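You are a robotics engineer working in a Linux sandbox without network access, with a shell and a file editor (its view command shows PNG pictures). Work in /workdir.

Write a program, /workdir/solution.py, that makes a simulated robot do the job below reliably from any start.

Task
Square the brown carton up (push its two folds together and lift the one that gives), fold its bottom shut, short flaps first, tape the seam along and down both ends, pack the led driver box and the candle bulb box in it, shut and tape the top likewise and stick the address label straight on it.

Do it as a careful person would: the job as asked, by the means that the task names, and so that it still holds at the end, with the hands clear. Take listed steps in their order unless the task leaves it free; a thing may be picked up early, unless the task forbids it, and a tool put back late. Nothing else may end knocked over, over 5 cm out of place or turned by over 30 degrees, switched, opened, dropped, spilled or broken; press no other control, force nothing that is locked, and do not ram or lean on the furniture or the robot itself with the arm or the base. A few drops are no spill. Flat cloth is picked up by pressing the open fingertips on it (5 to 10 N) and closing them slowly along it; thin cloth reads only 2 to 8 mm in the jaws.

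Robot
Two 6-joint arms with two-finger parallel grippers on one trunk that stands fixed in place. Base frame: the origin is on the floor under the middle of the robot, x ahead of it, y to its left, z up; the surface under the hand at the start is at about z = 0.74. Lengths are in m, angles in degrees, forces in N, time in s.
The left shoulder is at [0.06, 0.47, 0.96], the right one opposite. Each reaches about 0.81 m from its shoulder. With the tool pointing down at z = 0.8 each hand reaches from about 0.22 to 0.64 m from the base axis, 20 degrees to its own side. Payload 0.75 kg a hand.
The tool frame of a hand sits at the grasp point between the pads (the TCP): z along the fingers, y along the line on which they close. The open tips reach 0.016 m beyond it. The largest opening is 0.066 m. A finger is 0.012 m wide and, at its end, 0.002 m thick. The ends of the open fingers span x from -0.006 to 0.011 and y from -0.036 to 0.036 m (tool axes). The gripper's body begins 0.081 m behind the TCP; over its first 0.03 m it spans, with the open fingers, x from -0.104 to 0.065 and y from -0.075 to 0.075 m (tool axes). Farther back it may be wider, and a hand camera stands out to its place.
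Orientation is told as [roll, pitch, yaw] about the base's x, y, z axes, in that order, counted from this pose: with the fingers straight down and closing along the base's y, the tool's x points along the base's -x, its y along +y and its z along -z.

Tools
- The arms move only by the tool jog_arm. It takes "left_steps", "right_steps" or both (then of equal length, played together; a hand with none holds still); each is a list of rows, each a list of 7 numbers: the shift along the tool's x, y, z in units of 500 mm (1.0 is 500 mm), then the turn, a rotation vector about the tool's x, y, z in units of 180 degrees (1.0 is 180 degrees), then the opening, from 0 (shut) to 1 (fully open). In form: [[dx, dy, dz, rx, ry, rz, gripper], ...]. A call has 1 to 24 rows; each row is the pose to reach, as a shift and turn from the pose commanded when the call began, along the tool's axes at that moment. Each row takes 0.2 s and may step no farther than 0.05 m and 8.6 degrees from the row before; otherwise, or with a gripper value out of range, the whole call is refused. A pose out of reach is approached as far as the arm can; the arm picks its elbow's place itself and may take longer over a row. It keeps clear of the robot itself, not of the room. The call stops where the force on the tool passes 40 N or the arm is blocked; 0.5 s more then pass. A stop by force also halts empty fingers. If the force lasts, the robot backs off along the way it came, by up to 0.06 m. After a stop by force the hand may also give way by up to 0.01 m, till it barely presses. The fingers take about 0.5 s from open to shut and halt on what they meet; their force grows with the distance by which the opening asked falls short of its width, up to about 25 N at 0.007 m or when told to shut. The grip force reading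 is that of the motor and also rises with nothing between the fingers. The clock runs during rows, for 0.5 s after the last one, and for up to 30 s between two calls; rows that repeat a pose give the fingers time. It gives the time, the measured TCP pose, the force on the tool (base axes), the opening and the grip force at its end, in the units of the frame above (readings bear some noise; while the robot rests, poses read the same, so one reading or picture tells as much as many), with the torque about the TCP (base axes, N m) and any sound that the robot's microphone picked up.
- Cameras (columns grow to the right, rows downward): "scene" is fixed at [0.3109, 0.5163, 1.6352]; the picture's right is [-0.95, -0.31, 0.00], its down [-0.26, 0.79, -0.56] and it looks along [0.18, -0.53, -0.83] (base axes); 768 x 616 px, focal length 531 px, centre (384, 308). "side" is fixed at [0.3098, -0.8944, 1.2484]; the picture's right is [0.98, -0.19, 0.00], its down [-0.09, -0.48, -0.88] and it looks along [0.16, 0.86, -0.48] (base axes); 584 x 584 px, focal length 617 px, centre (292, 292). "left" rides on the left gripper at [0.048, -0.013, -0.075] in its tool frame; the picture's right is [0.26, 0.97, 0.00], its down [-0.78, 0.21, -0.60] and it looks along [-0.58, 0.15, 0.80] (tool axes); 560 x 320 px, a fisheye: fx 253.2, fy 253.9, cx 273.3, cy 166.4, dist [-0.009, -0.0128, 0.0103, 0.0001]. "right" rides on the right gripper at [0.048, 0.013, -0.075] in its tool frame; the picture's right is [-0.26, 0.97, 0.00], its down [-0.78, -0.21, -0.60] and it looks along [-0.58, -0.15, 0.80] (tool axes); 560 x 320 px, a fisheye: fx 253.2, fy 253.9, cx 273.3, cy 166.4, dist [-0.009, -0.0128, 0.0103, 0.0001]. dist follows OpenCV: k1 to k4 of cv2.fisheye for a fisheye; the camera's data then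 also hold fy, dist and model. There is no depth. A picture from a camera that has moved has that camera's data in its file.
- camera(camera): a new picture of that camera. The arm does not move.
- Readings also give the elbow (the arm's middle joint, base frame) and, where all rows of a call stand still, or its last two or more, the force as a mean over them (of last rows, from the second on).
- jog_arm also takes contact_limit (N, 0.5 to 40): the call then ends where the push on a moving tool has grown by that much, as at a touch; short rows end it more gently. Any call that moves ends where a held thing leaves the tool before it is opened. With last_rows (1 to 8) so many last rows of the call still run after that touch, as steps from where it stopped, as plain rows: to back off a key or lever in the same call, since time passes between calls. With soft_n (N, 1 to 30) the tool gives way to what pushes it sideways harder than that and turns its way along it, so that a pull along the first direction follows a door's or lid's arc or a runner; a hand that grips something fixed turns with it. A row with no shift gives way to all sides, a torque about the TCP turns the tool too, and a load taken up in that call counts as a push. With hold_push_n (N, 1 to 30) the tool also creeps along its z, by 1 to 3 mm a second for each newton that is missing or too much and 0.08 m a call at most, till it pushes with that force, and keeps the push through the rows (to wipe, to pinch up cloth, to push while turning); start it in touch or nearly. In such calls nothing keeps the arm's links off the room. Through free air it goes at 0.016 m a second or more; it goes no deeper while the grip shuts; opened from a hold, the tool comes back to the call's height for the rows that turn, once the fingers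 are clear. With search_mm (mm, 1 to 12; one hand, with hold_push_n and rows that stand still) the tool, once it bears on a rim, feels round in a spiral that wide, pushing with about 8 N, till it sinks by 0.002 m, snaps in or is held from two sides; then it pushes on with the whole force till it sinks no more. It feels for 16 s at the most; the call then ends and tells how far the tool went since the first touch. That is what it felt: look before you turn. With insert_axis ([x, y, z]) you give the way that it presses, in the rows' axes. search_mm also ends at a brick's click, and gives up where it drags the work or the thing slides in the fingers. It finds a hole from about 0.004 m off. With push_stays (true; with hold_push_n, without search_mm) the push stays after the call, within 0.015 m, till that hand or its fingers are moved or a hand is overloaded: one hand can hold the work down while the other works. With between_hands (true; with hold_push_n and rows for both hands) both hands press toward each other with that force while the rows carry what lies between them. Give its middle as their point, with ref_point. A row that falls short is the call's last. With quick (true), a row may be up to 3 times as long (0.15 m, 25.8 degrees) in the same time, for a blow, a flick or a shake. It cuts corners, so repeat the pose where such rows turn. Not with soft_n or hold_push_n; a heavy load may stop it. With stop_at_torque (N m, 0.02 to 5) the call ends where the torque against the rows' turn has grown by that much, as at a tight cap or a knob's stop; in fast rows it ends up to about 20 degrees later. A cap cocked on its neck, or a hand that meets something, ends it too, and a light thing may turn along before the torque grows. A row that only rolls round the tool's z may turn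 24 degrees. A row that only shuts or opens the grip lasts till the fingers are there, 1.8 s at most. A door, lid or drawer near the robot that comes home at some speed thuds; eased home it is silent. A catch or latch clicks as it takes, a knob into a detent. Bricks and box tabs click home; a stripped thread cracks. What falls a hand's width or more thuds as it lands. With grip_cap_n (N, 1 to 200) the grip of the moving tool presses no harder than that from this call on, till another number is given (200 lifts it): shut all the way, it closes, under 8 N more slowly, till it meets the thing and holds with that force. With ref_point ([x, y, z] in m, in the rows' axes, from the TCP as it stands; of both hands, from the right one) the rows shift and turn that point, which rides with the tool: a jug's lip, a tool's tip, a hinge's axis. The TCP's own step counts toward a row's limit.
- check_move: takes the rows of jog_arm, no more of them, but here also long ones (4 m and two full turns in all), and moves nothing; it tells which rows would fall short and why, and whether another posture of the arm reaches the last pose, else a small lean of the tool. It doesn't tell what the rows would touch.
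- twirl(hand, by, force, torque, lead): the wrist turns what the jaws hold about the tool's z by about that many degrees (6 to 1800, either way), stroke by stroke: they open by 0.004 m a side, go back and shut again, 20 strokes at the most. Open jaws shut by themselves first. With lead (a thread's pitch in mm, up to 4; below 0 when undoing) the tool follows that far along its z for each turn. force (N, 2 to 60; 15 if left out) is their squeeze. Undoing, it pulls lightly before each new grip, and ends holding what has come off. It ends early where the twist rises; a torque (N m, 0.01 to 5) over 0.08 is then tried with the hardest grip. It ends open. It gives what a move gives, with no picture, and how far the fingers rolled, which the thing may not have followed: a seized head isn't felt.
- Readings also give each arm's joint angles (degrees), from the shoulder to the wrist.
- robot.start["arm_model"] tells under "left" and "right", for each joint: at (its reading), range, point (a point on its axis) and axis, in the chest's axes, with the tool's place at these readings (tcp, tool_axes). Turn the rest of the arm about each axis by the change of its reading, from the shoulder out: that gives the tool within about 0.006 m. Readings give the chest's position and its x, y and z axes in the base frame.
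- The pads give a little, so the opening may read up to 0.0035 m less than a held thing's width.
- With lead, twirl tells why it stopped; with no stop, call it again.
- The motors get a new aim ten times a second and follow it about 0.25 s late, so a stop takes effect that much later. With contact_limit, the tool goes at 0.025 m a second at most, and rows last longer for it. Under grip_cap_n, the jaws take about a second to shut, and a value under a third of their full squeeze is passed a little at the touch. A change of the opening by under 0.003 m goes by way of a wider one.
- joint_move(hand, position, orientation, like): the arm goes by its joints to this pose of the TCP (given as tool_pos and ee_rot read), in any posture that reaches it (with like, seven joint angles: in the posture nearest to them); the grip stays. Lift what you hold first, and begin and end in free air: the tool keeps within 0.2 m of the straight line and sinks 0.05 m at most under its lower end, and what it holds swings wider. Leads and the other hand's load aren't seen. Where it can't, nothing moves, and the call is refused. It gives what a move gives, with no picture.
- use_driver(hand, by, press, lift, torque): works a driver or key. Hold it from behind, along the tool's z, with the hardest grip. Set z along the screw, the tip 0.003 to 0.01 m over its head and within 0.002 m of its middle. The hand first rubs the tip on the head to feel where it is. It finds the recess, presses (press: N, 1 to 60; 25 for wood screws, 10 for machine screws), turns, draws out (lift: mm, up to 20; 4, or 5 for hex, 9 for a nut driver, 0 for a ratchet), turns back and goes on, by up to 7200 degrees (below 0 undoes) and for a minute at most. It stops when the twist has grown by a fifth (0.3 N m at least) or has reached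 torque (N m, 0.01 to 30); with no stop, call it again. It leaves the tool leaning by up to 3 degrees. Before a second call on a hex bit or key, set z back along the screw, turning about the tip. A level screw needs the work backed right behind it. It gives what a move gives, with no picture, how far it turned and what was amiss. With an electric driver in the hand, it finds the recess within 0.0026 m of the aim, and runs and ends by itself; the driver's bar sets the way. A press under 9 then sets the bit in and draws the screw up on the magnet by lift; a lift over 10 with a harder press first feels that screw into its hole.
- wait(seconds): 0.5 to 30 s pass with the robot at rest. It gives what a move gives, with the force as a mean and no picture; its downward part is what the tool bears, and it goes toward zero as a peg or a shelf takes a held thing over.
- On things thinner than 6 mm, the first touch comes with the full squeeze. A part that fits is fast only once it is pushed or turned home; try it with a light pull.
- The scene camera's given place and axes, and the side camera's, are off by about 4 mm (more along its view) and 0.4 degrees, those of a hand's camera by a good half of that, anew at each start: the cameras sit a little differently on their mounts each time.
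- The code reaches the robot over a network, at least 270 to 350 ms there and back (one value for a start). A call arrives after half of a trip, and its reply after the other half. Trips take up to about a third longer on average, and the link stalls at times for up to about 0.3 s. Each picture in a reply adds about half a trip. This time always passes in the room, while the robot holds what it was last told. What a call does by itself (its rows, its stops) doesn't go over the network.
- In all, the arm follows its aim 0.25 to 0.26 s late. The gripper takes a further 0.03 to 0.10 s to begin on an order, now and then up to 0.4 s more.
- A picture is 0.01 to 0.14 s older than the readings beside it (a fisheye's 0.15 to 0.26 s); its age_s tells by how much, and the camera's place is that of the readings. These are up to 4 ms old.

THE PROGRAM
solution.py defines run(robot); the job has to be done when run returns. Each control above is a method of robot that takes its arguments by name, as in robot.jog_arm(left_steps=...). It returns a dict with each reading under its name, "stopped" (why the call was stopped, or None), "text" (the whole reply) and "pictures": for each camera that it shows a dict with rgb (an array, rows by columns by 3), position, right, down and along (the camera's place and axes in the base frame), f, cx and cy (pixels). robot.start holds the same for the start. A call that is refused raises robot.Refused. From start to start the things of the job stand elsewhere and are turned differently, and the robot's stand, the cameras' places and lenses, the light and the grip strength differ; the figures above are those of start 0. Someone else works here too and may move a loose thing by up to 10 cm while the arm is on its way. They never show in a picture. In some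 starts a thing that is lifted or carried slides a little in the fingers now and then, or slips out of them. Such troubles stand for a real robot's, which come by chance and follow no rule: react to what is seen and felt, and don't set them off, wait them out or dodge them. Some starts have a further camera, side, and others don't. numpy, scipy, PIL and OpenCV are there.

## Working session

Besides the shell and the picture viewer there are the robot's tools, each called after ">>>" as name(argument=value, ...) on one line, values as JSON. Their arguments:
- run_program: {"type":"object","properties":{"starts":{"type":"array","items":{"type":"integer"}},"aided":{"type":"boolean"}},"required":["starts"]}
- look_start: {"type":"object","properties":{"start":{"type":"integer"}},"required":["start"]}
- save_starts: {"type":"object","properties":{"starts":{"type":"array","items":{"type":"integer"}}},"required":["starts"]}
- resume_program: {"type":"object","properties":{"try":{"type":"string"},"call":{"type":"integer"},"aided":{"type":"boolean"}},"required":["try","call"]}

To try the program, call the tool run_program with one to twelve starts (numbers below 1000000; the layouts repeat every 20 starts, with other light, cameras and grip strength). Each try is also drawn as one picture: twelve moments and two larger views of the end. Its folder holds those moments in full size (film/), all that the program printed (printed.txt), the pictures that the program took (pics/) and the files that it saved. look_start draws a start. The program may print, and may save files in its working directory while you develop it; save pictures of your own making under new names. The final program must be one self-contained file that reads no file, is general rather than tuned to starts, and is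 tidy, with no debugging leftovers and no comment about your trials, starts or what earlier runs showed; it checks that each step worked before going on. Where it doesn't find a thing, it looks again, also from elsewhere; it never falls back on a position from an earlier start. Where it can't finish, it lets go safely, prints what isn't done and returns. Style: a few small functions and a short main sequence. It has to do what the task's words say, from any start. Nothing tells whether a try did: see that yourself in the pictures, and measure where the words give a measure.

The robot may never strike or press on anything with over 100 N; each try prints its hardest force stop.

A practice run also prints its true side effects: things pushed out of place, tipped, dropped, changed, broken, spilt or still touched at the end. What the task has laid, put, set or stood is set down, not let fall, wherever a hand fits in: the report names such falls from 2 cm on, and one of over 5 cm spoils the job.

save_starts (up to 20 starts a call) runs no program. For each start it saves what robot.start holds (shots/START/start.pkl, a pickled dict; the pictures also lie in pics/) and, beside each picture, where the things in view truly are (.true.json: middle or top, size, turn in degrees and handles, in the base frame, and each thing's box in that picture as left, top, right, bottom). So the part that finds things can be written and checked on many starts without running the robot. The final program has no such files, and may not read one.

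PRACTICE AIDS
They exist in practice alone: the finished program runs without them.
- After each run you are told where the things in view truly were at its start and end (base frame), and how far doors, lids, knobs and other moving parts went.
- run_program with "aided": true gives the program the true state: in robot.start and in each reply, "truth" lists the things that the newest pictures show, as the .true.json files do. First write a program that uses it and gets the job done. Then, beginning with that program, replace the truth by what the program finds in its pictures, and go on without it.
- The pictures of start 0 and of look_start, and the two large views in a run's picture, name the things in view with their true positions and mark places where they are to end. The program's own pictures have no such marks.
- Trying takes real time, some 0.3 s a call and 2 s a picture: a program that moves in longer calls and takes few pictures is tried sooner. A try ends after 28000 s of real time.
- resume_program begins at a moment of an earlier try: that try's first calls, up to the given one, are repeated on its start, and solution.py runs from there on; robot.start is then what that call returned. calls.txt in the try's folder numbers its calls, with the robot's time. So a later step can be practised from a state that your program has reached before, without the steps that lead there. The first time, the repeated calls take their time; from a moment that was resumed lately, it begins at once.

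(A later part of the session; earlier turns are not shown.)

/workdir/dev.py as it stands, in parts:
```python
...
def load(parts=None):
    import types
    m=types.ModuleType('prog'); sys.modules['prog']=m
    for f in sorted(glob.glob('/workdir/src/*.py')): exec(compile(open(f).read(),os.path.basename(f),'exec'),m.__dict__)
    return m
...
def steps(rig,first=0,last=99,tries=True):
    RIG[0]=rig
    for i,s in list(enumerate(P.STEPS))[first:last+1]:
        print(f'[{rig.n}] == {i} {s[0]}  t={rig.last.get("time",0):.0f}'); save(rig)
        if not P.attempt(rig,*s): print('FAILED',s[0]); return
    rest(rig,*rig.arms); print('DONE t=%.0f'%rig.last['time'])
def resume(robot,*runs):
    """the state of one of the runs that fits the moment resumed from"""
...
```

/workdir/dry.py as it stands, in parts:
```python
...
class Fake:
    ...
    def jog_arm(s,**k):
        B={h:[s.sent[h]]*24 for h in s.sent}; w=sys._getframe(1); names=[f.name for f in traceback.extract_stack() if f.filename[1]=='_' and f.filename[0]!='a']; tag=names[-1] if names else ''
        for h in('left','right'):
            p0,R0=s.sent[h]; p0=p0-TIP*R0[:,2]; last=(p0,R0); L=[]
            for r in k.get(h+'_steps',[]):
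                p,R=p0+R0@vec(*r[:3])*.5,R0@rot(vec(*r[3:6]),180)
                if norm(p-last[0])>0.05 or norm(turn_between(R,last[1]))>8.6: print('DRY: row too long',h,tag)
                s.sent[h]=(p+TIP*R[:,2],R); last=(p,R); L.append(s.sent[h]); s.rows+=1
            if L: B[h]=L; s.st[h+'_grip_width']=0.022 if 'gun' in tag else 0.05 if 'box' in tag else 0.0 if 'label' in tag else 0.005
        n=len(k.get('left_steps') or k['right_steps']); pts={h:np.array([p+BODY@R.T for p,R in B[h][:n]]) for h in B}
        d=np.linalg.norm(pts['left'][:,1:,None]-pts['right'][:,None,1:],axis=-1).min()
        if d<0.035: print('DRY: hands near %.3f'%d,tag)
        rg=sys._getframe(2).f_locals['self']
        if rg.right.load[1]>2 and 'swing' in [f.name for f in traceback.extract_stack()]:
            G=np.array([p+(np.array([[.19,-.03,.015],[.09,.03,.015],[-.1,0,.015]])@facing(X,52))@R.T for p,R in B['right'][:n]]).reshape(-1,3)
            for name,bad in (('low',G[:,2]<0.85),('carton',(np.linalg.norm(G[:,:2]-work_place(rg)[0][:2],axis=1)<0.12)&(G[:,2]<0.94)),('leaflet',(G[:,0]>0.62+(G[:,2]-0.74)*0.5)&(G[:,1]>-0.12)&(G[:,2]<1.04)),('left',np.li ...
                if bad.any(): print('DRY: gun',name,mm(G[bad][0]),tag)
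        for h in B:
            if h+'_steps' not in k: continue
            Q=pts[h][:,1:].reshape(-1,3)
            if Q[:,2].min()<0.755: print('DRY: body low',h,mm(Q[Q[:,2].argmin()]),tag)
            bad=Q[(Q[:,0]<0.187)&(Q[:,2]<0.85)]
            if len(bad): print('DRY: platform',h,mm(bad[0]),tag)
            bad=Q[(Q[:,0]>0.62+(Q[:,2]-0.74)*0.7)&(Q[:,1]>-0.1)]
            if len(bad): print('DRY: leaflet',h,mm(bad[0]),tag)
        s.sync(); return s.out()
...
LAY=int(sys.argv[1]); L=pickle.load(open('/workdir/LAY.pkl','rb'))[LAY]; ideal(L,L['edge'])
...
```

```bash
cd /workdir && cat src/e_pack.py src/f_label.py
```

```text
# ---------------------------------------------------------------- turning over and packing

BOX_GRIP = 12


def turn_over(rig):
    """Lifts the carton by its long walls and stands it on its taped bottom."""
    carton = find_carton(rig, INVERTED, 90, 90)
    place, u = work_place(rig)
    centre, start, end = carton.centre - 0.0505 * Z, -left_of(carton.u), -left_of(u)
    first = lambda height, half, pitch, force: clamp(centre + height * Z, start, half, -pitch, 198, force)
    last = lambda height, half, pitch, force: clamp(place + height * Z, end, half, pitch, 18, force)
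    carry = [first(0.07, 0.074, 5, 9)]
    carry += [clamp(place + 0.2 * Z, end, 0.074, 0, roll, 9) for roll in range(168, 17, -30)]
    carry += [last(0.13, 0.074, 20, 9), last(0.07, 0.074, 38, 9)]
    rig.approach_both(first(0.1, 0.12, 18, 0), first(0, 0.105, 18, 0), then=carry)
    rig.both(first(0, 0.074, 18, 9), step=0.01, hold=2)
    rig.both(*carry, step=0.02, turn=5)
    rig.both(last(0.052, 0.074, 38, 9), step=0.006, hold=1)
    rig.both(last(0.056, 0.1, 38, 0), step=0.01)
    rig.both(last(0.1, 0.13, 30, 0), last(0.24, 0.16, 30, 0))


def inside_long(carton, s, angle, gap=0.004, press=1.0):
    """Shut fingers on the inner face of the long flap on its side s, which is bent out by that angle."""
    inward = s * left_of(carton.u)
    up, push = Z * cos(angle) - inward * sin(angle), -inward * cos(angle) - Z * sin(angle)
    axes = facing(inward, 60) if s < 0 else lean(inward, 30, -inward)
    return Aim(carton.centre - 0.07 * inward + 0.052 * up - gap * push, axes, 0,
               press * 0.12 * (0.42 * angle + 5) * push)


def spread_longs(rig):
    """Bends both long flaps outward to make room for the hand."""
    carton = find_carton(rig, UPRIGHT, 0, 0)
    ready = pair(lambda s: inside_long(carton, s, 0, 0.024, 0))
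    bend = [pair(lambda s: inside_long(carton, s, a)) for a in range(10, 71, 15)]
    rig.approach_both(raised_pair(ready, 0.07), ready, then=bend)
    rig.both(*bend, step=0.012, hold=1)
    rig.both(pair(lambda s: inside_long(carton, s, 30, 0.015, 0)), raised_pair(ready, 0.07))


def box_aim(arm, box):
    """The open hand round the long sides of a box."""
    aims = [within_reach(arm, Aim(at_height(box.centre, TABLE + 0.018), facing(s * box.u, 90), 1)) for s in (1, -1)]
    return min(aims, key=lambda aim: abs(arm.postures(aim.tip, aim.axes)[0][5] + 60))


def pick_box(rig, shape, box, height):
    """Lifts a box so high with the right hand; returns the aim at which it was gripped."""
    arm, grasp = rig.right, box_aim(rig.right, box)
    back = lambda by: grasp._replace(tip=grasp.tip - by * grasp.axes[:, 2])
    rig.approach(arm, raised(back(0.06), 0.1), back(0.06), hold=1)
    grasp = grasp._replace(tip=at_height(confirm(rig, arm, shape, box).centre, grasp.tip[2]))
    rig.go(arm, back(0.035), grasp, step=0.012, hold=1)
    rig.go(arm, Aim(grip=0), hold=5, grip_cap_n=BOX_GRIP)
    if not 0.034 < arm.width < 0.058:
        raise Trouble(f"the {shape.name} is not in the jaws")
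    arm.load = NONE, 1.5
    rig.shift(arm, height * Z)
    return grasp._replace(grip=0)


def set_down(rig, aim):
    """Sets the box in the right hand on the table."""
    rig.approach(rig.right, raised(aim, 0.11), raised(aim, 0.02))
    rig.go(rig.right, aim, step=0.008, hold=1)
    let_go(rig, rig.right)


def parking_place(rig, other):
    """A place for a box on the right, clear of the work and of the other box."""
    line = lambda centre, u: centre + np.linspace(-0.05, 0.05, 5)[:, None] * u
    places = [vec(max(rig.edge + 0.05, 0.32) + x, y, other.centre[2]) for y in (-0.385, -0.46, -0.55) for x in (0, 0.045, 0.095)]
    gap = lambda place: np.linalg.norm(line(place, Y)[:, None] - line(*other), axis=2).min()
    return max(places, key=lambda place: min(gap(place), 0.088))


def park_box(rig, shape):
    """Moves a box aside if it lies where the hands will work on the carton."""
    other = find_box(rig, *[box for box in BOXES if box is not shape])
    box = find_box(rig, shape)
    if box.centre[1] + 0.068 * abs(box.u[1]) + 0.025 * abs(box.u[0]) < -0.28:
        return
    grasp, goal = pick_box(rig, shape, box, 0.11), box_aim(rig.right, Thing(parking_place(rig, other), Y))
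    set_down(rig, Aim(goal.tip, rot(Z, yaw_of(goal.axes[:, 1]) - yaw_of(grasp.axes[:, 1])) @ grasp.axes, 0))
    rig.places[shape.name] = goal.tip


def let_go(rig, arm):
    arm.load = NONE, 0.0
    rig.go(arm, Aim(grip=0.9), hold=2, grip_cap_n=200)
    rig.shift(arm, 0.07 * Z, step=0.015)
    rig.shift(arm, 0.11 * Z)


def lower_box(rig, carton, side):
    """Sets the box in the right hand down in the carton, against its far end and on one side."""
    arm, u = rig.right, carton.u
    spot = at_height(carton.centre + side * 0.034 * left_of(u), TABLE + 0.039)
    axes = rot(u, side * 13) @ facing(u, 90)
    over, *down = [within_reach(arm, Aim(spot + along * u + height * Z, axes, 0))
                   for along, height in ((0.01, 0.2), (0.01, 0.09), (0.015, 0.03), (0.03, 0.012), (0.03, 0))]
    rig.swing({arm: [over, *down]})
    rig.go(arm, *down, step=0.012, hold=1)
    let_go(rig, arm)


def pack_box(rig, shape, side):
    """Puts a box in the carton, on its left (1) or its right side (-1)."""
    carton = find_carton(rig, UPRIGHT, 0, -35)
    pick_box(rig, shape, find_box(rig, shape), 0.23)
    lower_box(rig, carton, side)


def move_carton(rig, carton, place, u):
    """Takes the standing carton by its long walls to a place on the table, its seam along u."""
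    hold = lambda spot, axis, up, half, force: clamp(at_height(spot, carton.centre[2] - 0.035 + up), -left_of(axis),
                                                     half, -18, 162, force)
    carry = [hold(carton.centre, carton.u, 0.008, 0.074, 9), hold(place, u, 0.008, 0.074, 9), hold(place, u, 0, 0.074, 9)]
    rig.approach_both(hold(carton.centre, carton.u, 0.13, 0.12, 0), hold(carton.centre, carton.u, 0, 0.1, 0), then=carry)
    rig.both(hold(carton.centre, carton.u, 0, 0.074, 9), step=0.01, hold=2)
    rig.both(*carry, step=0.012, turn=3, hold=1)
    rig.both(hold(place, u, 0, 0.1, 0), step=0.01)
    rig.both(hold(place, u, 0.15, 0.13, 0))


def on_far_short(carton, angle, out=0.007, press=1.0):
    """The right hand's shut fingers on the far short flap, which is folded in by that angle."""
    u = carton.u
    up, push = Z * cos(angle) - u * sin(angle), -u * cos(angle) - Z * sin(angle)
    tip = carton.centre + 0.102 * u - 0.0037 * Z + 0.05 * up - out * push
    return Aim(tip, rot(u, 12) @ facing(-u, np.interp(angle, [0, 90], [85, 65])), 0, press * 0.13 * (0.42 * angle + 5) * push)


def fold_top(rig):
    """Folds the top flaps, the short ones first, and creases them so that they stay half shut."""
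    carton = find_carton(rig, UPRIGHT, 0, -35)
    u, aside = carton.u, carton._replace(centre=carton.centre - 0.022 * left_of(carton.u))
    ready = straddle(aside, -1, -0.04, 0.048, 25), on_far_short(aside, 0, 0.035, 0)
    rig.approach_both(raised_pair(ready, 0.06), ready)
    rig.both(*[(on_short(aside, -1, a), on_far_short(aside, a)) for a in range(0, 91, 15)], step=0.012)
    rig.both((deep(aside, -1, 1, -2 * u - 3.5 * Z), on_far_short(aside, 100, 0.003)), step=0.008, hold=1)
    rig.go(rig.left, deep(aside, -1, 0), hold=3)
    if not 0.002 < rig.left.width < 0.012:
        raise Trouble("the near short flap is not pinched")
    rig.go(rig.left, deep(aside, -1), hold=1)
    rig.go(rig.left, straddle(aside, -1, 0.025, 0.01, 0), step=0.015)
    rig.shift(rig.left, 0.085 * Z)
    near = carton._replace(centre=carton.centre - 0.04 * u)
    ready = on_long(near, -1, -35, 0.025, 0)
    rig.approach(rig.left, raised(ready._replace(tip=ready.tip + 0.015 * left_of(u)), 0.09), ready)
    rig.go(rig.left, *[on_long(near, -1, a) for a in range(-30, 91, 15)], step=0.012)
    rig.go(rig.left, Aim(force=-12 * Z))
    rig.shift(rig.right, 0.1 * Z - 0.02 * left_of(u))
    far = carton._replace(centre=carton.centre + 0.03 * u)
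    ready = on_long(far, 1, -35, 0.025, 0)
    rig.approach(rig.right, raised(ready._replace(tip=ready.tip - 0.015 * left_of(u)), 0.09), ready)
    rig.go(rig.right, *[on_long(far, 1, a) for a in range(-30, 91, 15)], step=0.012, hold=1)
    rig.both((on_long(near, -1, 40, 0.015, 0), on_long(far, 1, 40, 0.015, 0)),
             (raised(on_long(near, -1, 0, 0.025, 0), 0.06), raised(on_long(far, 1, 0, 0.025, 0), 0.06)))


# ---------------------------------------------------------------- labelling

def pinch(toward, pitch):
    """Hand axes with one finger above the other, pitched below a level direction, the camera on the left."""
    return lean(toward, 90 - pitch, Z)


def take_label(rig):
    """Peels the label off the feeder by the end that stands out; returns its angle to the fingers."""
    arm, label = rig.right, find_label(rig)
    along = left_of(label.u)
    toward = heading(np.clip(yaw_of(along), -14, 40))
    grasp = Aim(label.centre - 0.044 * along - 0.003 * Z, pinch(toward, 24), 0.45)
    back = grasp._replace(tip=grasp.tip - 0.035 * toward)
    rig.approach(arm, raised(back, 0.1), back)
    rig.go(arm, grasp, step=0.01, hold=1)
    rig.go(arm, Aim(grip=0), hold=3)
    if arm.width > 0.003:
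        raise Trouble("the jaws caught the feeder")
    peel = ((0, 0.013, 30), (0.004, 0.028, 35), (0.01, 0.048, 35), (0.008, 0.073, 30), (-0.03, 0.13, 20))
    rig.go(arm, *[Aim(grasp.tip + on * along + up * Z, pinch(toward, pitch)) for on, up, pitch in peel], step=0.008)
    return yaw_of(along) - yaw_of(toward)


def dab(carton, along, grip, force=0.0, up=0.0):
    """The left fingertips on the carton's top, so far along the seam and astride it."""
    return Aim(carton.centre + along * carton.u + (0.005 + up) * Z, lean(-carton.u, 12, left_of(carton.u)), grip, -force * Z)


def lay_label(rig, carton, angle):
    """Lays the label on the carton from its far end, and presses it down."""
    u, top = carton.u, carton.centre + 0.0037 * Z
    toward = rot(Z, -angle) @ u
    swing = lambda slope: Aim(top + 0.057 * u + 0.101 * (Z * sin(slope) - u * cos(slope)),
                              pinch(toward, np.interp(slope, [4, 35], [24, 20])), 0)
    rig.approach(rig.right, raised(swing(35), 0.07), raised(swing(35), 0.02), then=[swing(4)])
    rig.go(rig.right, *map(swing, (35, 25, 15, 8, 4)), step=0.005, hold=1)
    rig.approach(rig.left, dab(carton, 0.015, 0.6, up=0.08), dab(carton, 0.015, 0.6, up=0.01))
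    rig.go(rig.left, dab(carton, 0.015, 0.6, 8), hold=1)
    rig.go(rig.right, Aim(rig.right.aim().tip + 0.003 * Z, grip=0.1), hold=2)
    rig.shift(rig.right, -0.04 * toward + 0.002 * Z, step=0.006)
    rig.shift(rig.right, -0.04 * toward + 0.08 * Z - 0.08 * left_of(u))
    for along, grip in product((0.045, 0.015, -0.015, -0.045), (0.85, 0.3)):
        rig.go(rig.left, Aim(rig.left.aim().tip + 0.012 * Z, force=NONE), dab(carton, along, grip, up=0.012), hold=1)
        rig.go(rig.left, dab(carton, along, grip, 8), hold=1)
    rig.shift(rig.left, 0.1 * Z)


def turn_for_label(rig):
    move_carton(rig, find_carton(rig, UPRIGHT, 90, 90), vec(work_place(rig)[0][0], 0.12, TABLE), heading(22))


def stick_label(rig):
    """Takes the label from the feeder to the carton's top."""
    carton = find_carton(rig, UPRIGHT, 90, 90)
    lay_label(rig, carton, take_label(rig))
```

```bash
cd /workdir && cat dev.py && cat exp.py && cat solution.py && cat lg.sh last.sh ed.py
```

```text
"""development harness: logging, state pickles, truth stubs"""
import sys,os,glob,pickle,traceback,json,time
import numpy as np
np.set_printoptions(precision=4,suppress=True,linewidth=170)
def load(parts=None):
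    import types
    m=types.ModuleType('prog'); sys.modules['prog']=m
    for f in sorted(glob.glob('/workdir/src/*.py')): exec(compile(open(f).read(),os.path.basename(f),'exec'),m.__dict__)
    return m
P=load(); from prog import *
OFFS={10:{'left':vec(0.1,0.2,-0.8,-1.0,2.0,-3.4),'right':vec(0.6,0.5,-0.3,-2.4,0.2,-0.5)},
      11:{'left':vec(1.6,0.1,-0.2,-3.4,-0.7,2.6),'right':vec(-0.9,0.2,-0.3,2.2,1.1,0.4)}}
mm=lambda v:'['+' '.join('%d'%round(x*1000) for x in v)+']'
def note(rig,r):
    rig.tr={t['name']:t for t in r.get('truth',[])}; rig.truth.update(rig.tr); rig.last={k:v for k,v in r.items() if k not in('pictures','truth')} if 'left_ee_rot' in r else rig.last
def save(rig):
    r=rig.robot; rig.robot=None; pickle.dump(rig,open(f'state_{rig.n}.pkl','wb')); rig.robot=r
_call=Rig.call
def call(rig,name,**k):
    if rig.n>rig.saved: pass
    r=_call(rig,name,**k); rig.n+=1; note(rig,r)
    if r.get('stopped'): print('  STOPPED',rig.n,name,r['stopped'][:130])
    if name=='joint_move': print('  anchor',rig.n,k['hand'])
    for l in r['text'].split('\n'):
        if not l.startswith(('time','left_','right_','chest','taken','stops so far','stopped in','left joints allow','right joints allow')): print('  >>',rig.n,l[:170])
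    return r
Rig.call=call
def saving(f):
    def g(rig,*a,**k):
        try: return f(rig,*a,**k)
        finally:
            save(rig)
            if VERBOSE[0] and f.__name__=='play': report(rig,([s.name for s in traceback.extract_stack() if s.filename[1]=='_' and s.name not in('move','go','both','shift','approach','approach_both','attempt')]or[''])[-1][:11])
    return g
VERBOSE=[0]
Rig.play=saving(Rig.play); Rig.anchor=saving(Rig.anchor)
def true_hold(rig):
    g=rig.tr.get('blue tape gun')
    if not g: return
    p,R=rig.right.measured(); c=R.T@(vec(*g['centre'])-p); d=c-R.T@(vec(*g['handles'][0])-p)
    piv=np.degrees(np.arctan2(d[0],d[2])); pry=np.degrees(np.arcsin(-d[1]/norm(d)))-10.8
    G=(rot(Z,-pry)@facing(X,piv)).T
    return -G.T@c,piv,pry,R@G,p+R@(c+G@ROLLER)
def rel(rig,p):
    if not hasattr(rig,'ref'): return p
    e,w=rig.ref; return vec((p-e)@w,(p-e)@left_of(w),(p-e)[2])
def report(rig,tag=''):
    s=f'[{rig.n}] {tag}'
    for a in rig.arms[rig.right.load[1]>0:]:
        p,R=a.measured(); t=f" {a.name[0].upper()}{mm(p)} e{mm(p-a.aim().tip)}"+(' w%.1f'%(a.width*1e3) if a.grip==0 and a.width>0.001 else '')
        if t!=rig.shown.get(a.name): s+=t
        rig.shown[a.name]=t
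    T=rig.tr; c=T.get('brown carton')
    t=(f" c{mm(c['centre'])} y{c.get('yaw',999):.0f} t{c.get('tilt')}" if c else '')+' '+' '.join(''.join(w[0] for w in k.split()[2:4])+'%.0f'%v['now'] for k,v in sorted(T.items()) if 'now' in v and 'carton' in k and abs(v['now'])>2 and 'back wall' not in k and 'right wall' not in k)
    if t!=rig.shown.get('c'): s+=t
    rig.shown['c']=t
    if rig.right.load[1] and true_hold(rig):
        tip,piv,pry,G,ro=true_hold(rig)
        s+=f" piv{piv:.0f} pry{pry:.1f} al{-np.degrees(np.arctan2(G[2,0],G[2,1])):.0f} roller{mm(rel(rig,ro))} tip{mm(tip)}"
    print(s)
def held_report(rig,tag=''):
    if HELD[0] and tag.startswith(HELD[0]) and 'rgb' in (p:=rig.call('camera',camera='right')['pictures']['right']) and true_hold(rig):
        pickle.dump(dict(pic=p,hold=true_hold(rig),reading=rig.right.reading,width=rig.right.width),open(f'held_{rig.n}.pkl','wb'))
    if VERBOSE[0] or HELD[0] and tag.startswith(HELD[0]): report(rig,tag)
HELD=[0]
P.report=held_report
def start(robot,state=None,offs=None,edge=0.25):
    sys.stdout=open('log.txt','w',buffering=1)
    if state: rig=pickle.load(open(state,'rb')); rig.robot=robot
    else:
        rig=Rig(robot); rig.n=0; rig.saved=0; rig.truth={}; rig.shown={}; 
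        if offs:
            for a in rig.arms: a.errors[:6]=OFFS[offs][a.name]; a.restart()
    note(rig,robot.start); return rig
# ---- truth
def t_theta(T):
    for k in('left','right'):
        if f'brown carton {k} wall' in T: return T[f'brown carton {k} wall']['now']
    return 180-T['brown carton back wall']['now']
def flat_of(T):
    c=T['brown carton inside']; u=heading(c['yaw']); return Thing(at_height(c.get('centre') or c['top'],TABLE)+0.0445*left_of(u)+0.07*u,u)
def t_flat(rig):
    return flat_of(rig.truth)
def t_tube(rig):
    c=rig.truth['brown carton']; return Tube(at_height(c['centre'],TABLE),heading(c['yaw']),t_theta(rig.tr))
def t_carton(rig,height):
    T=rig.truth; end='bottom' if height>0.88 else 'top'; F={k:T[f'brown carton {k} {end} flap'] for k in('left','right','front','back')}
    p={k:vec(*f['pivot']) for k,f in F.items()}; c=np.mean(list(p.values()),0); u=unit(at_height(np.cross(p['front']-p['back'],Z),0))
    a=vec(*F['front']['axis']); u=unit(at_height(p['left']-p['right'],0)); u=u*np.sign(u@vec(1,-1,0))
    sh=sorted(('left','right'),key=lambda k:p[k]@u); lo=sorted(('front','back'),key=lambda k:-p[k]@left_of(u))
    return Carton(at_height(c,height),u,t_theta(T)-90,vec(*[F[k]['now'] for k in sh]),vec(*[F[k]['now'] for k in lo]))
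def t_thing(rig,name):
    t=rig.truth[name]; return Thing(vec(*t['centre']),heading(t['yaw']))
# ---- logging of the real perception
_photo=P.photograph
def photograph(rig,arm):
    p=_photo(rig,arm); save(rig); return p
P.photograph=photograph
def truth_pose(rig,shape,n):
    T=rig.truth
    if shape is FLAT: t=flat_of(T); return vec(*t.centre[:2]*1e3,yaw_of(t.u))
    if shape.name=='carton' and n==4: c=T['brown carton']; return vec(*vec(*c['centre'][:2])*1e3,c['yaw'],t_theta(T))
    if shape.name=='carton':
        h=INVERTED if len(shape.parts(*shape.angles)['card'])==8 else UPRIGHT; t=t_carton(rig,h); return vec(*t.centre[:2]*1e3,yaw_of(t.u),t.skew,*t.shorts,*t.longs)
    t=T[{'tape gun':'blue tape gun'}.get(shape.name,shape.name)]; return vec(*vec(*t['centre'][:2])*1e3,t['yaw'])
def compare(rig,shape,pose):
    try: t=truth_pose(rig,shape,len(pose))
    except Exception: return 'at %s'%pose.round().astype(int).tolist()
    e=pose[:3]-t[:3]; e[2]=wrap(e[2],180); return 'true %s err %s'%(t.round().astype(int).tolist(),e.round().astype(int).tolist())+(' ang %s'%pose[3:].round().astype(int).tolist() if len(pose)>3 else '')
RIG=[None]
_rec=P.recognise
def recognise(pictures,shape):
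    pose,fit=_rec(pictures,shape)
    if RIG[0]: print(f'[{RIG[0].n}] see {shape.name[:6]} fit {fit:.2f}',compare(RIG[0],shape,pose))
    return pose,fit
P.recognise=recognise
_ref=P.refine
def refine(pictures,shape,pose,*a):
    pose,fit=_ref(pictures,shape,pose,*a); who=sys._getframe(1).f_code.co_name
    if RIG[0] and (who=='confirm' or who=='calibrate' and len(a[1])==4): print(f'[{RIG[0].n}] {who} fit {fit:.2f}',compare(RIG[0],shape,pose))
    return pose,fit
P.refine=refine
def steps(rig,first=0,last=99,tries=True):
    RIG[0]=rig
    for i,s in list(enumerate(P.STEPS))[first:last+1]:
        print(f'[{rig.n}] == {i} {s[0]}  t={rig.last.get("time",0):.0f}'); save(rig)
        if not P.attempt(rig,*s): print('FAILED',s[0]); return
    rest(rig,*rig.arms); print('DONE t=%.0f'%rig.last['time'])
def resume(robot,*runs):
    """the state of one of the runs that fits the moment resumed from"""
    t=robot.start['time']; q=vec(*robot.start.get('right_joint angles',[0]*7)); best=[]
    for r in runs:
        for d in glob.glob(f'/workdir/runs/{r}*'):
            for l in open(d+'/calls.txt'):
                w=l.split(); f=f'{d}/state_{w[0]}.pkl'
                if w[0].isdigit() and abs(float(w[1])-t)<1.5 and os.path.exists(f): best.append((norm(vec(*pickle.load(open(f,'rb')).last['right_joint angles'])-q)+abs(float(w[1])-t),f))
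    rig=start(robot,min(best)[1]); print('from',min(best)); RIG[0]=rig; return rig
def main(robot):
    rig=start(robot); HELD[0]=('(-0.032, -0.045','(-0.006, 0.019','(0.09,','(-0.01, 0.011','(-0.1,')
    steps(rig)
import sys; sys.path.insert(0,'/workdir')
from dev import *
def run(robot):
    try:
        exec(open('/workdir/exp.py').read(),globals()); main(robot)
    except Exception: print(traceback.format_exc()[-900:])
#!/bin/bash
# lg.sh run_start from-step: brief log
R=$(ls -d runs/$1* | tail -1); echo $R; awk -v s="== ${2:-0} " 'index($0,s){p=1} p' $R/log.txt | grep -v '  anchor' | sed 's/the commanded pose.*//; s/ true / T/; s/, /,/g' | cut -c1-${4:-150} | head -${3:-60}
#!/bin/bash
# last.sh [from to]: lines of the newest log
R=$(ls -d runs/* | sort -V | tail -1); echo $R $(wc -l < $R/log.txt); sed -n "${1:-1},${2:-60}p" $R/log.txt | cut -c1-190
def sub(f,a,b):
    f=[x for x in __import__('glob').glob('/workdir/src/*.py') if x.split('/')[-1].startswith(f)][0] if not f.endswith('.py') else f
    s=open(f).read(); assert s.count(a)==1,(f,s.count(a),a); open(f,'w').write(s.replace(a,b))
```

```bash
cd /workdir && sed -i "s/rg=sys._getframe(2).f_locals\['self'\]/rg=sys._getframe(1).f_locals['self']/" dry.py && G='gun|tape|roll|far|FAIL' python3 dry.py 10 v | cut -c1-220 | tail -60
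```

```text
  swing set_down r[13, 10, 112, 0, 58, -77]
  swing flat l[44, -25, 131, 23, 34, 148]
  swing tube l[9, -36, 129, 45, 65, 109] r[55, -11, 110, 17, 35, 155]
  swing flat l[44, -25, 131, 23, 34, 148] r[56, -13, 120, 9, 29, 155]
  swing open_tube l[18, 14, 126, 64, 45, -32] r[35, 17, 114, 45, 38, -89]
  swing set_creases l[18, 11, 126, 61, 47, -27] r[26, 10, 120, 81, 52, -30]
  swing stand_up l[10, 5, 126, 67, 61, 58] r[41, 19, 105, 74, 40, 77]
  swing carton l[26, -23, 103, 37, 69, 127] r[34, -19, 100, 33, 63, 133]
  swing push_shorts l[34, -3, 104, 19, 60, 26] r[39, 1, 99, 17, 59, 32]
  swing carton l[32, -23, 103, 34, 65, 132] r[32, -23, 103, 34, 65, 132]
  swing fold_bottom_longs l[27, 26, 81, 66, 83, 75] r[55, -6, 110, 9, 37, -13]
  swing hold_seam l[68, 8, 94, -20, 48, -144]
  swing thing r[-1, 11, 98, 0, 51, -1]
  swing take_gun r[-3, 19, 95, 5, 38, 171]
DRY: ['take_gun', 'approach'] right q4 26 margin 4 stretch 0.451 [-3, 19, 95, 5, 38, 171] [-3, 31, 95, 7, 26, 169]
DRY: ['tape_seam', 'take_gun'] right q4 17 margin 6 stretch 0.451 [-3, 31, 95, 7, 26, 169] [-3, 40, 96, 10, 17, 165]
DRY: ['tape_seam', 'take_gun'] right q4 17 margin 3 stretch 0.451 [-3, 40, 96, 10, 17, 165] [-3, -1, 100, 4, 54, 172]
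  swing stick_far_end r[42, 13, 66, 12, 48, -31]
DRY: gun left [358 -2 1017] return_gun
  swing return_gun r[-3, -1, 100, 4, 54, 172]
DRY: ['return_gun', 'approach'] right q4 26 margin 3 stretch 0.451 [-3, -1, 100, 4, 54, 172] [-3, 31, 95, 7, 26, 169]
DRY: ['tape_seam', 'return_gun'] right q4 17 margin 6 stretch 0.451 [-3, 31, 95, 7, 26, 169] [-3, 39, 96, 10, 17, 165]
DRY: ['return_gun', 'shift'] right q4 22 margin 4 stretch 0.452 [-4, 27, 103, 8, 22, 167] [-4, 16, 95, 5, 41, 171]
  swing carton l[32, -23, 103, 34, 65, 132] r[32, -23, 103, 34, 65, 132]
  swing turn_over l[22, 30, 93, 76, 80, -141] r[57, -3, 145, -1, -35, -18]
  swing carton l[32, -24, 117, 38, 55, 123] r[32, -24, 117, 38, 55, 123]
  swing spread_longs l[43, 28, 71, 30, 75, 99] r[57, 11, 97, 5, 42, -99]
  swing thing r[-43, -22, 138, 40, 82, 59]
  swing pick_box r[18, -10, 127, 0, 64, -72]
  swing pack_box r[57, 36, 49, -1, 96, -96]
  swing carton l[32, -24, 117, 38, 55, 123] r[32, -24, 117, 38, 55, 123]
  swing thing r[-29, -10, 131, 48, 67, 68]
  swing pick_box r[13, 6, 108, 0, 67, -77]
  swing pack_box r[57, 36, 51, 1, 76, -96]
  swing carton l[32, -24, 117, 38, 55, 123] r[32, -24, 117, 38, 55, 123]
  swing fold_top l[85, 11, 101, -28, 63, 158] r[40, 36, 56, 9, 79, 66]
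  swing fold_top l[21, 24, 97, 65, 82, 59]
  swing fold_top r[48, -8, 125, 23, 26, -33]
  swing carton l[32, -24, 117, 38, 55, 123] r[32, -24, 117, 38, 55, 123]
  swing hold_seam l[68, 12, 102, -26, 37, -137]
  swing thing r[-1, 11, 98, 0, 51, -1]
  swing take_gun r[-3, 19, 95, 5, 38, 171]
DRY: ['take_gun', 'approach'] right q4 26 margin 4 stretch 0.451 [-3, 19, 95, 5, 38, 171] [-3, 31, 95, 7, 26, 169]
DRY: ['tape_seam', 'take_gun'] right q4 17 margin 6 stretch 0.451 [-3, 31, 95, 7, 26, 169] [-3, 40, 96, 10, 17, 165]
DRY: ['tape_seam', 'take_gun'] right q4 17 margin 3 stretch 0.451 [-3, 40, 96, 10, 17, 165] [-3, -1, 100, 4, 54, 172]
  swing stick_far_end r[42, 12, 81, 16, 35, -36]
DRY: gun carton [362 -12 938] return_gun
DRY: gun left [359 -2 949] return_gun
  swing return_gun r[-3, -1, 100, 4, 54, 172]
DRY: ['return_gun', 'approach'] right q4 26 margin 3 stretch 0.451 [-3, -1, 100, 4, 54, 172] [-3, 31, 95, 7, 26, 169]
DRY: ['tape_seam', 'return_gun'] right q4 17 margin 6 stretch 0.451 [-3, 31, 95, 7, 26, 169] [-3, 39, 96, 10, 17, 165]
DRY: ['return_gun', 'shift'] right q4 22 margin 4 stretch 0.452 [-4, 27, 103, 8, 22, 167] [-4, 16, 95, 5, 41, 171]
  swing carton l[32, -24, 117, 38, 55, 123] r[32, -24, 117, 38, 55, 123]
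  swing move_carton l[23, 39, 81, 70, 90, -103] r[47, 3, 145, 149, 44, -145]
  swing carton l[1, -31, 122, 47, 78, 100] r[51, -9, 103, 26, 43, 144]
  swing thing r[-3, 12, 94, 43, 53, 107]
  swing take_label r[26, 15, 127, -144, 32, -113]
  swing lay_label r[81, 38, 74, 100, -55, 13]
  swing lay_label l[43, 26, 77, 11, 83, 64]
  swing steps l[-4, -22, 114, 10, 89, 86] r[-4, -22, 114, 10, 89, 86] ok 4209 rows
```

```bash
cd /workdir && cat src/c_carton.py
```

```text
# ---------------------------------------------------------------- squaring the carton up

def pair(pose):
    """The aims of the left and the right hand from pose(-1) and pose(1)."""
    return pose(-1), pose(1)


def drag_flat(rig, start, *goals):
    """Drags the flat carton with the left fingertips pressed on its middle."""
    points = [p + 0.009 * Z for p in (start, *goals)]
    axes = reach_down(rig.left, points, heading(70))
    rig.approach(rig.left, Aim(points[0] + 0.07 * Z, axes, 0), Aim(points[0] + 0.015 * Z))
    rig.go(rig.left, Aim(points[0], force=-5 * Z), *map(Aim, points[1:]), step=0.015, hold=1)
    rig.shift(rig.left, 0.07 * Z)


def push_track(flat, corner, angle):
    """Contact points, push directions and centres while a push near a corner turns the flat carton."""
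    track, centre, n = [], flat.centre, 1 + int(abs(angle) / 4)
    for i in range(n + 1):
        u = rot(Z, angle * i / n) @ flat.u
        push = corner * np.sign(angle) * left_of(u)
        track.append((centre + corner * 0.145 * u - 0.121 * push, push, centre))
        centre = centre + push * 0.08 * np.radians(abs(angle) / n)
    return track


def turning_plan(rig, flat, angle):
    """The corner to push and the shift that gives the flat carton and the hand room for the turn."""
    plans = []
    for corner in (1, -1):
        track = push_track(flat, corner, angle)
        shift = vec(max(0.43, rig.edge + 0.16), 0.24, TABLE) - (track[0][2] + track[-1][2]) / 2
        xs = [(point - 0.03 * push + shift)[0] for point, push, _ in track]
        extra = max(0.28 - min(xs), 0) - max(max(xs) - 0.63, 0)
        plans.append((abs(extra), corner, shift + extra * X))
    return min(plans)[1:]


def turn_flat(rig, flat, angle):
    """Turns the flat carton by about that angle with a push on its edge."""
    angle = np.clip(angle - 2 * np.sign(angle), -60, 60) / 1.1
    corner, shift = turning_plan(rig, flat, angle)
    if norm(shift) > 0.03:
        drag_flat(rig, flat.centre, flat.centre + shift)
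        return
    track = [(point - 0.010 * push + 0.004 * Z, push) for point, push, _ in push_track(flat, corner, angle)]
    axes = reach_down(rig.left, [point - 0.03 * push for point, push in track], heading(70))
    first, last = track[0][0] - 0.022 * track[0][1], track[-1][0] - 0.012 * track[-1][1]
    rig.approach(rig.left, Aim(first + 0.07 * Z, axes, 0), Aim(first))
    rig.go(rig.left, *[Aim(point) for point, _ in track], Aim(last), step=0.015)
    rig.shift(rig.left, 0.07 * Z)


def place_flat(rig):
    """Brings the flat carton between the hands, the fold that gives on the right."""
    goal = vec(np.clip(rig.edge + 0.1, 0.365, 0.41), 0.04, TABLE)
    for _ in range(24):
        flat = find_flat(rig, [rig.left])
        angle = wrap(-90 - yaw_of(flat.u))
        near = norm(flat.centre - goal) < 0.06
        if abs(angle) > (12 if near else 6):
            turn_flat(rig, flat, angle)
        elif norm(flat.centre - goal) > 0.02:
            drag_flat(rig, flat.centre, vec(goal[0], flat.centre[1], TABLE), goal)
        else:
            return
    raise Trouble("the flat carton does not go to its place")


def chisel(tube):
    """The left hand as a stop at the fold that stays on the table."""
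    return Aim(tube.centre - 0.101 * tube.u + 0.003 * Z, lean(tube.u, 42, -tube.u), 0)


def on_wall(tube, angle, along, out=0.0):
    """A point on the lying tube's right wall when that stands at the given angle."""
    up, normal = tube.u * cos(angle) + Z * sin(angle), tube.u * sin(angle) - Z * cos(angle)
    return tube.centre + 0.1 * tube.u + 0.0037 * Z + along * up + out * normal


def open_tube(rig, flat):
    """Pushes the two folds together and lifts the right one till the walls stand."""
    u, tube = flat.u, Tube(flat.centre - 0.07 * flat.u, flat.u, 0)
    ramp = lambda tilt: lean(-u, tilt, -left_of(u))
    stop, lift = chisel(tube), Aim(flat.centre + 0.173 * u + 0.006 * Z, ramp(32), 1)
    apart = stop._replace(tip=stop.tip - 0.013 * u), lift._replace(tip=lift.tip + 0.013 * u)
    rig.approach_both(raised_pair(apart, 0.1), raised_pair(apart, 0.012))
    rig.both([aim._replace(tip=aim.tip - 0.003 * Z, force=-2 * Z) for aim in apart], hold=2)
    stop = stop._replace(tip=at_height(stop.tip, rig.left.measured()[0][2]))
    low = at_height(lift.tip, rig.right.measured()[0][2] - 0.002)
    squeeze = lambda force, tip, tilt=32: (stop._replace(force=force * u), Aim(tip, ramp(tilt), 1, -force * u))
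    rig.both(squeeze(3, low), step=0.006, hold=1)
    rig.both(squeeze(5, low + 0.017 * Z), step=0.006, hold=1)
    rig.both(squeeze(12, low + 0.017 * Z), hold=2)
    arc = [(17, 0.141, 8, 35), (37, 0.138, 5, 40), (57, 0.134, 4, 45), (77, 0.129, 4, 50), (86, 0.129, 3, 50)]
    arc += [(70, 0.131, 0, 48), (50, 0.135, 0, 45), (30, 0.138, 0, 45)]
    rig.both(*[squeeze(force, on_wall(tube, angle, r), tilt) for angle, r, force, tilt in arc], step=0.012)
    rig.both(*[[Aim(arm.aim().tip - 0.05 * arm.side * u + up * Z, force=NONE) for arm in rig.arms] for up in (0.01, 0.15)])


def hook(tube, angle, force=NONE):
    """The right hand with one finger behind the right wall and the other over the top wall."""
    axes = lean(-tube.u, np.interp(angle, [37, 90], [60, 32]), Z - tube.u)
    return Aim(on_wall(tube, angle, 0.128, 0.007) + 0.015 * axes[:, 1], axes, 0.45, force)


def set_creases(rig, tube, most):
    """Bends the walls past square, so far that they spring back to square."""
    u, stop, start = tube.u, chisel(tube), hook(tube, tube.angle)
    apart = stop._replace(tip=stop.tip - 0.013 * u), start._replace(tip=start.tip + 0.04 * u)
    rig.approach_both(raised_pair(apart, 0.12), raised_pair(apart, 0.012))
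    rig.go(rig.left, Aim(apart[0].tip - 0.003 * Z, force=-2 * Z), hold=2)
    rig.go(rig.left, Aim(at_height(stop.tip, rig.left.measured()[0][2]), force=NONE), step=0.006)
    rig.go(rig.right, start, *[hook(tube, a, -3 * u) for a in np.linspace(tube.angle, 90, 6)], step=0.012)
    rig.go(rig.right, Aim(rig.right.aim().tip - 0.004 * Z, force=-3 * u - 8 * Z), hold=1)
    top = lambda a: Aim(on_wall(tube, a, 0.14) - 0.058 * u + 0.003 * Z, lean(u, 38, -u), 0,
                        -np.interp(a, [90, 130], [10, 5]) * Z)
    aside = rig.left.aim().tip - 0.04 * u
    rig.go(rig.left, Aim(aside + 0.01 * Z, force=NONE), Aim(at_height(aside, TABLE + 0.185)),
           raised(top(90), 0.035), raised(top(90), 0.008))
    rig.go(rig.left, top(90), hold=1)
    rig.go(rig.right, Aim(rig.right.aim().tip + 0.015 * Z + 0.01 * u, force=NONE),
           Aim(rig.right.aim().tip + 0.06 * Z + 0.1 * u))
    angles = np.linspace(90, most, 7)
    rig.go(rig.left, *map(top, angles), step=0.012, hold=2)
    rig.go(rig.left, *[raised(top(a), 0.004) for a in np.linspace(most, 100, 4)], step=0.015)
    rig.shift(rig.left, 0.06 * Z)


def square_up(rig):
    """Makes a square tube of the flat carton."""
    for _ in range(5):
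        tube = find_tube(rig)
        if abs(tube.angle - 90) < 12:
            return
        if tube.angle > 20:
            set_creases(rig, tube, 133 if tube.angle < 60 else 140)
        else:
            open_tube(rig, find_flat(rig, rig.arms))
    raise Trouble("the carton does not stay square")


def clamp(centre, axis, half, pitch, roll=0, force=0):
    """Both hands on opposite walls; axis points to the right hand, roll turns about it."""
    return pair(lambda s: Aim(centre + s * half * axis, rot(axis, roll) @ facing(-s * axis, pitch),
                              0.75, -s * force * axis))


def work_place(rig):
    """Where the standing carton is folded and taped, and the direction of its seam there."""
    x = np.clip(rig.edge + 0.095, 0.35, 0.405)
    return vec(x, -0.5 * (x - 0.35), TABLE), heading(-27 - 100 * (x - 0.35))


def stand_up(rig):
    """Stands the lying tube on its top flaps."""
    tube = find_tube(rig)
    centre = on_wall(tube, tube.angle, 0.07) - 0.1 * tube.u
    place = vec(work_place(rig)[0][0] + 0.015, 0.02, TABLE + 0.121)
    wide = clamp(centre, tube.u, 0.135, 35)
    carry = [clamp(at_height(centre, TABLE + 0.155), tube.u, 0.104, 15, 0, 8),
             clamp(place + 0.034 * Z, -Y, 0.104, 0, -90, 8)]
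    rig.approach_both(raised_pair(wide, 0.12), wide, then=carry)
    rig.both(clamp(centre, tube.u, 0.104, 35, 0, 8), step=0.01, hold=2)
    rig.both(*carry, step=0.02, turn=5)
    rig.both(clamp(place, -Y, 0.104, 0, -90, 8), step=0.01, hold=1)
    rig.both(clamp(place, -Y, 0.13, 0, -90), step=0.01)
    rig.both(clamp(place + 0.13 * Z, -Y, 0.18, 20, -45))


# ---------------------------------------------------------------- folding the flaps

def straddle(carton, s, inside, height, tilt, grip=1.0, force=NONE):
    """A hand across the end wall at s: its inner fingertip so far inside it and above its hinge."""
    u = carton.u
    axes = rot(u, 8) @ lean(-s * u, tilt, -u)
    finger = carton.centre + s * (0.1 - inside) * u + (height - 0.002) * Z
    return Aim(finger - s * 0.033 * grip * axes[:, 1], axes, grip, force)


def on_short(carton, s, angle):
    """The inner finger on the short flap at s, which is folded in by that angle."""
    up, push = vec(sin(angle), cos(angle)), vec(cos(angle), -sin(angle))
    inside, height = 0.04 * up - 0.004 * push
    force = 3 * (-s * carton.u * push[0] + Z * push[1])
    return straddle(carton, s, inside, height, np.interp(angle, [0, 90], [25, 5]), force=force)


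def deep(carton, s, grip=1.0, force=NONE):
    """A hand with the end wall at s midway between its fingers."""
    return straddle(carton, s, 0.033 * grip, -0.02, 0, grip, force)


def push_shorts(rig, carton, then=()):
    """Folds both short flaps in from outside and dips the inner fingers into the carton."""
    ready = pair(lambda s: straddle(carton, s, -0.04, 0.048, 25))
    rig.approach_both(raised_pair(ready, 0.07), ready, then=then)
    rig.both(*[pair(lambda s: on_short(carton, s, a)) for a in range(0, 91, 15)], step=0.012)
    rig.both(pair(lambda s: deep(carton, s, 1, 2 * s * carton.u - 3.5 * Z)), step=0.008, hold=1)


def fold_bottom_shorts(rig):
    """Creases the short flaps against the walls and, holding it by them, turns the carton for taping."""
    carton = find_carton(rig, INVERTED, 0, 0)
    place, u = work_place(rig)
    turn = wrap(yaw_of(u) - yaw_of(carton.u))
    way = [carton._replace(centre=carton.centre + t * at_height(place - carton.centre, 0) + 0.008 * Z,
                           u=rot(Z, t * turn) @ carton.u) for t in np.linspace(0, 1, 7)]
    goal = way[-1]._replace(centre=way[-1].centre - 0.008 * Z)
    carry = [pair(lambda s: deep(c, s, 0)) for c in way + [goal]]
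    push_shorts(rig, carton, carry)
    rig.both(pair(lambda s: deep(carton, s, 0)), hold=3)
    if not all(0.002 < arm.width < 0.012 for arm in rig.arms):
        raise Trouble("the short flaps are not pinched")
    rig.both(*carry, step=0.015, turn=4, hold=1)
    rig.both(pair(lambda s: deep(goal, s)), hold=1)
    rig.both(pair(lambda s: straddle(goal, s, 0.025, 0.01, 0)), step=0.015)
    rig.shift(rig.arms, 0.085 * Z)


def on_long(carton, s, angle, out=0.007, press=1.0):
    """A hand on the long flap on its side s, which is folded in by that angle."""
    inward = s * left_of(carton.u)
    up, push = inward * sin(angle) + Z * cos(angle), inward * cos(angle) - Z * sin(angle)
    tip = carton.centre - 0.07 * inward + 0.055 * up - out * push
    force = press * 0.12 * (0.42 * max(angle, 0) + 5) * push
    axes = facing(inward, np.interp(angle, [0, 90], [25, 40])) if s < 0 else lean(inward, 40, left_of(inward))
    return Aim(tip, axes, 0.7, force)


def fold_bottom_longs(rig):
    """Creases both long flaps at once; they spring half open again."""
    carton = find_carton(rig, INVERTED, 100, 0)
    ready = pair(lambda s: on_long(carton, s, 0, 0.025, 0))
    fold = [pair(lambda s: on_long(carton, s, a)) for a in range(0, 91, 15)]
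    rig.approach_both(raised_pair(ready, 0.06), ready, then=fold)
    rig.both(*fold, step=0.012, hold=1)
    rig.both(pair(lambda s: on_long(carton, s, 40, 0.015, 0)), raised_pair(ready, 0.06))
```

```bash
cd /workdir && for l in 0 7 2 18 14 3; do echo "== $l"; G='gun|tape|roll|far|FAIL' python3 dry.py $l | cut -c1-170 | grep -v "return_gun', \|'take_gun', 'approach" | awk '!s[$0]++' | head -8; done; python3 - <<'E'
import pickle,numpy as np
L=pickle.load(open('/workdir/LAY.pkl','rb'))
for k in sorted(L):
    g=L[k]['blue tape gun']; c=g['centre']; print(k,np.round(c[:2],2),round(g['yaw']),'rel',round(g['yaw']-np.degrees(np.arctan2(c[1]+0.47,c[0]-0.06))),end=' | ')
E
```

```text
== 0
DRY: ['tape_seam', 'take_gun'] right q4 31 margin 7 stretch 0.532 [2, 52, 69, -9, 31, -163] [3, 14, 80, -6, 59, -168]
DRY: ['lay_tape', 'hold_beside_seam'] left q4 31 margin 3 stretch 0.552 [62, 17, 94, -17, 36, -152] [34, 43, 63, 54, 78, -101]
DRY: gun left [430 -51 1017] return_gun
DRY: ['lay_tape', 'hold_beside_seam'] left q4 19 margin 6 stretch 0.539 [62, 23, 100, -23, 26, -145] [34, 48, 66, 56, 73, -108]
DRY: gun left [430 -44 962] return_gun
== 7
DRY: ['tape_seam', 'take_gun'] right q4 47 margin 7 stretch 0.576 [9, 56, 47, -19, 54, -138] [9, 63, 48, -21, 47, -134]
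DRY: ['tape_seam', 'take_gun'] right q4 47 margin 7 stretch 0.574 [9, 63, 48, -21, 47, -134] [9, 63, 48, -21, 47, -134]
DRY: ['tape_seam', 'take_gun'] right q4 47 margin 7 stretch 0.576 [9, 63, 48, -21, 47, -134] [10, 24, 65, -17, 69, -142]
DRY: gun left [398 -26 1021] return_gun
DRY: ['tape_seam', 'return_gun'] right q4 48 margin 8 stretch 0.576 [9, 56, 47, -19, 54, -138] [9, 62, 48, -21, 48, -134]
DRY: ['tape_seam', 'return_gun'] right q4 48 margin 8 stretch 0.574 [9, 62, 48, -21, 48, -134] [9, 62, 48, -21, 48, -134]
DRY: gun left [396 -23 956] return_gun
== 2
DRY: gun left [395 -23 956] return_gun ok 4098 rows
== 18
DRY: gun left [358 3 1014] return_gun
DRY: gun carton [455 -44 939] stick_far_end
DRY: gun carton [361 5 938] return_gun
DRY: gun left [359 4 947] return_gun ok 4295 rows
== 14
DRY: gun left [389 -24 962] return_gun ok 4357 rows
== 3
DRY: ['tape_seam', 'take_gun'] right q4 11 margin 7 stretch 0.407 [1, 25, 107, -7, 21, -168] [1, 34, 107, -14, 11, -162]
DRY: ['tape_seam', 'take_gun'] right q4 11 margin 2 stretch 0.408 [1, 34, 107, -14, 11, -162] [2, -10, 109, -3, 53, -173]
DRY: ['tape_seam', 'return_gun'] right q4 11 margin 7 stretch 0.407 [1, 25, 107, -7, 21, -168] [1, 34, 108, -13, 11, -162]
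0 [ 0.74 -0.45] -2 rel -4 | 1 [ 0.71 -0.46] -7 rel -8 | 2 [ 0.76 -0.5 ] -20 rel -18 | 3 [ 0.62 -0.45] -1 rel -3 | 4 [ 0.61 -0.33] 5 rel -9 | 5 [ 0.66 -0.52] 2 rel 7 | 6 [ 0.62 -0.38] -11 rel -21 | 7 [ 0.77 -0.42] -25 rel -29 | 8 [ 0.62 -0.52] -4 rel 1 | 9 [ 0.61 -0.35] 0 rel -12 | 10 [ 0.66 -0.47] -3 rel -3 | 11 [ 0.68 -0.38] 1 rel -7 | 12 [ 0.66 -0.47] -3 rel -3 | 13 [ 0.66 -0.38] -1 rel -9 | 14 [ 0.69 -0.3 ] -5 rel -20 | 15 [ 0.66 -0.47] -3 rel -3 | 16 [ 0.7 -0.3] -10 rel -25 | 17 [ 0.68 -0.37] -11 rel -20 | 18 [ 0.76 -0.33] 21 rel 10 | 19 [ 0.66 -0.47] -3 rel -3 | 
```

```bash
cd /workdir && cat > exp.py <<'E'
def main(robot):
    rig=resume(robot,'080'); HELD[0]=('lifted','clear','(-0.013, -0.047','(-0.006, 0.019','(0.09,','(-0.01, 0.011','(0.012, -0.05,','(-0.1,')
    steps(rig,9,9)
E
head -3 runs/080_start10/calls.txt; sed -n 209,213p runs/080_start10/calls.txt | cut -c1-120
```

```text
1 4.7 s jog_arm
2 5.8 s joint_move
3 6.8 s joint_move
209 550.1 s jog_arm
210 554.0 s jog_arm
211 556.1 s jog_arm
212 561.8 s jog_arm
213 565.5 s jog_arm
```

>>> resume_program(try="080_start10", call=211, aided=true)

```text
start 10: the program ran to its end; ended at 1072 s after 208 calls; force stops 0; side effects: none; picture: runs/081_start10/film.png
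truly, at the start (base frame, m): brown carton middle [0.378, 0.083, 0.742], turned 9.0 degrees; led driver box middle [0.314, -0.302, 0.76], turned 55.0 degrees; brown carton inside top [0.385, 0.039, 0.813], turned 9.0 degrees; candle bulb box middle [0.453, -0.313, 0.76], turned 69.0 degrees; address label middle [0.622, -0.304, 0.815], turned -84.0 degrees; brown carton left bottom flap middle [0.362, -0.003, 0.748], turned to 0.0 degrees (shut 90.0, open 0.0); brown carton left wall middle [0.348, 0.078, 0.748], turned to 2.0 degrees (shut 90.0, open 0.0); brown carton front bottom flap middle [0.392, -0.002, 0.742], turned to 0.0 degrees (shut 90.0, open 0.0); brown carton left top flap middle [0.335, 0.16, 0.748], turned to 0.0 degrees (shut 90.0, open 0.0); brown carton front top flap middle [0.364, 0.168, 0.742], turned to 0.0 degrees (shut 90.0, open 0.0); label feeder middle [0.648, -0.301, 0.777], turned -84.0 degrees; brown carton back wall middle [0.516, 0.106, 0.751], turned to 178.0 degrees (shut 90.0, open 0.0); brown carton back bottom flap middle [0.53, 0.021, 0.751], turned to 0.0 degrees (shut 90.0, open 0.0); brown carton back top flap middle [0.502, 0.191, 0.751], turned to 0.0 degrees (shut 90.0, open 0.0); brown carton right bottom flap middle [0.559, 0.03, 0.744], turned to -0.0 degrees (shut 90.0, open 0.0); brown carton right top flap middle [0.532, 0.192, 0.744], turned to -0.0 degrees (shut 90.0, open 0.0)
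truly, at the end (base frame, m): brown carton middle [0.305, -0.069, 0.861], turned -30.0 degrees; led driver box middle [0.324, -0.381, 0.76], turned 89.0 degrees; brown carton inside top [0.341, -0.007, 0.906], turned -30.0 degrees; candle bulb box middle [0.418, -0.381, 0.76], turned 89.0 degrees; address label middle [0.622, -0.304, 0.815], turned -84.0 degrees; red banana plug middle [0.519, -0.611, 0.746], turned 0.0 degrees; red banana plug middle [0.561, -0.611, 0.746], turned 0.0 degrees; brown carton front bottom flap middle [0.323, -0.038, 0.912], turned to 90.2 degrees (shut 90.0, open 0.0)
truly, parts that move: brown carton left bottom flap turns from 90 (shut) to 0 (open) degrees: 0 at the start, 0 to 172 on the way, 102.7 at the end; brown carton left wall turns from 90 (shut) to 0 (open) degrees: 2 at the start, 2 to 135 on the way, 87.3 at the end; brown carton front bottom flap turns from 90 (shut) to 0 (open) degrees: 0 at the start, -8.2 to 90.8 on the way, 90.2 at the end; brown carton left top flap turns from 90 (shut) to 0 (open) degrees: 0 at the start, 0 to 0 on the way, 0 at the end; brown carton front top flap turns from 90 (shut) to 0 (open) degrees: 0 at the start, -0.8 to 6.6 on the way, 1 at the end; brown carton back wall turns from 90 (shut) to 0 (open) degrees: 178 at the start, 45 to 178 on the way, 92.7 at the end; brown carton back bottom flap turns from 90 (shut) to 0 (open) degrees: 0 at the start, 0 to 90.8 on the way, 90.7 at the end; brown carton back top flap turns from 90 (shut) to 0 (open) degrees: 0 at the start, -3.9 to 3.1 on the way, 0.7 at the end
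```

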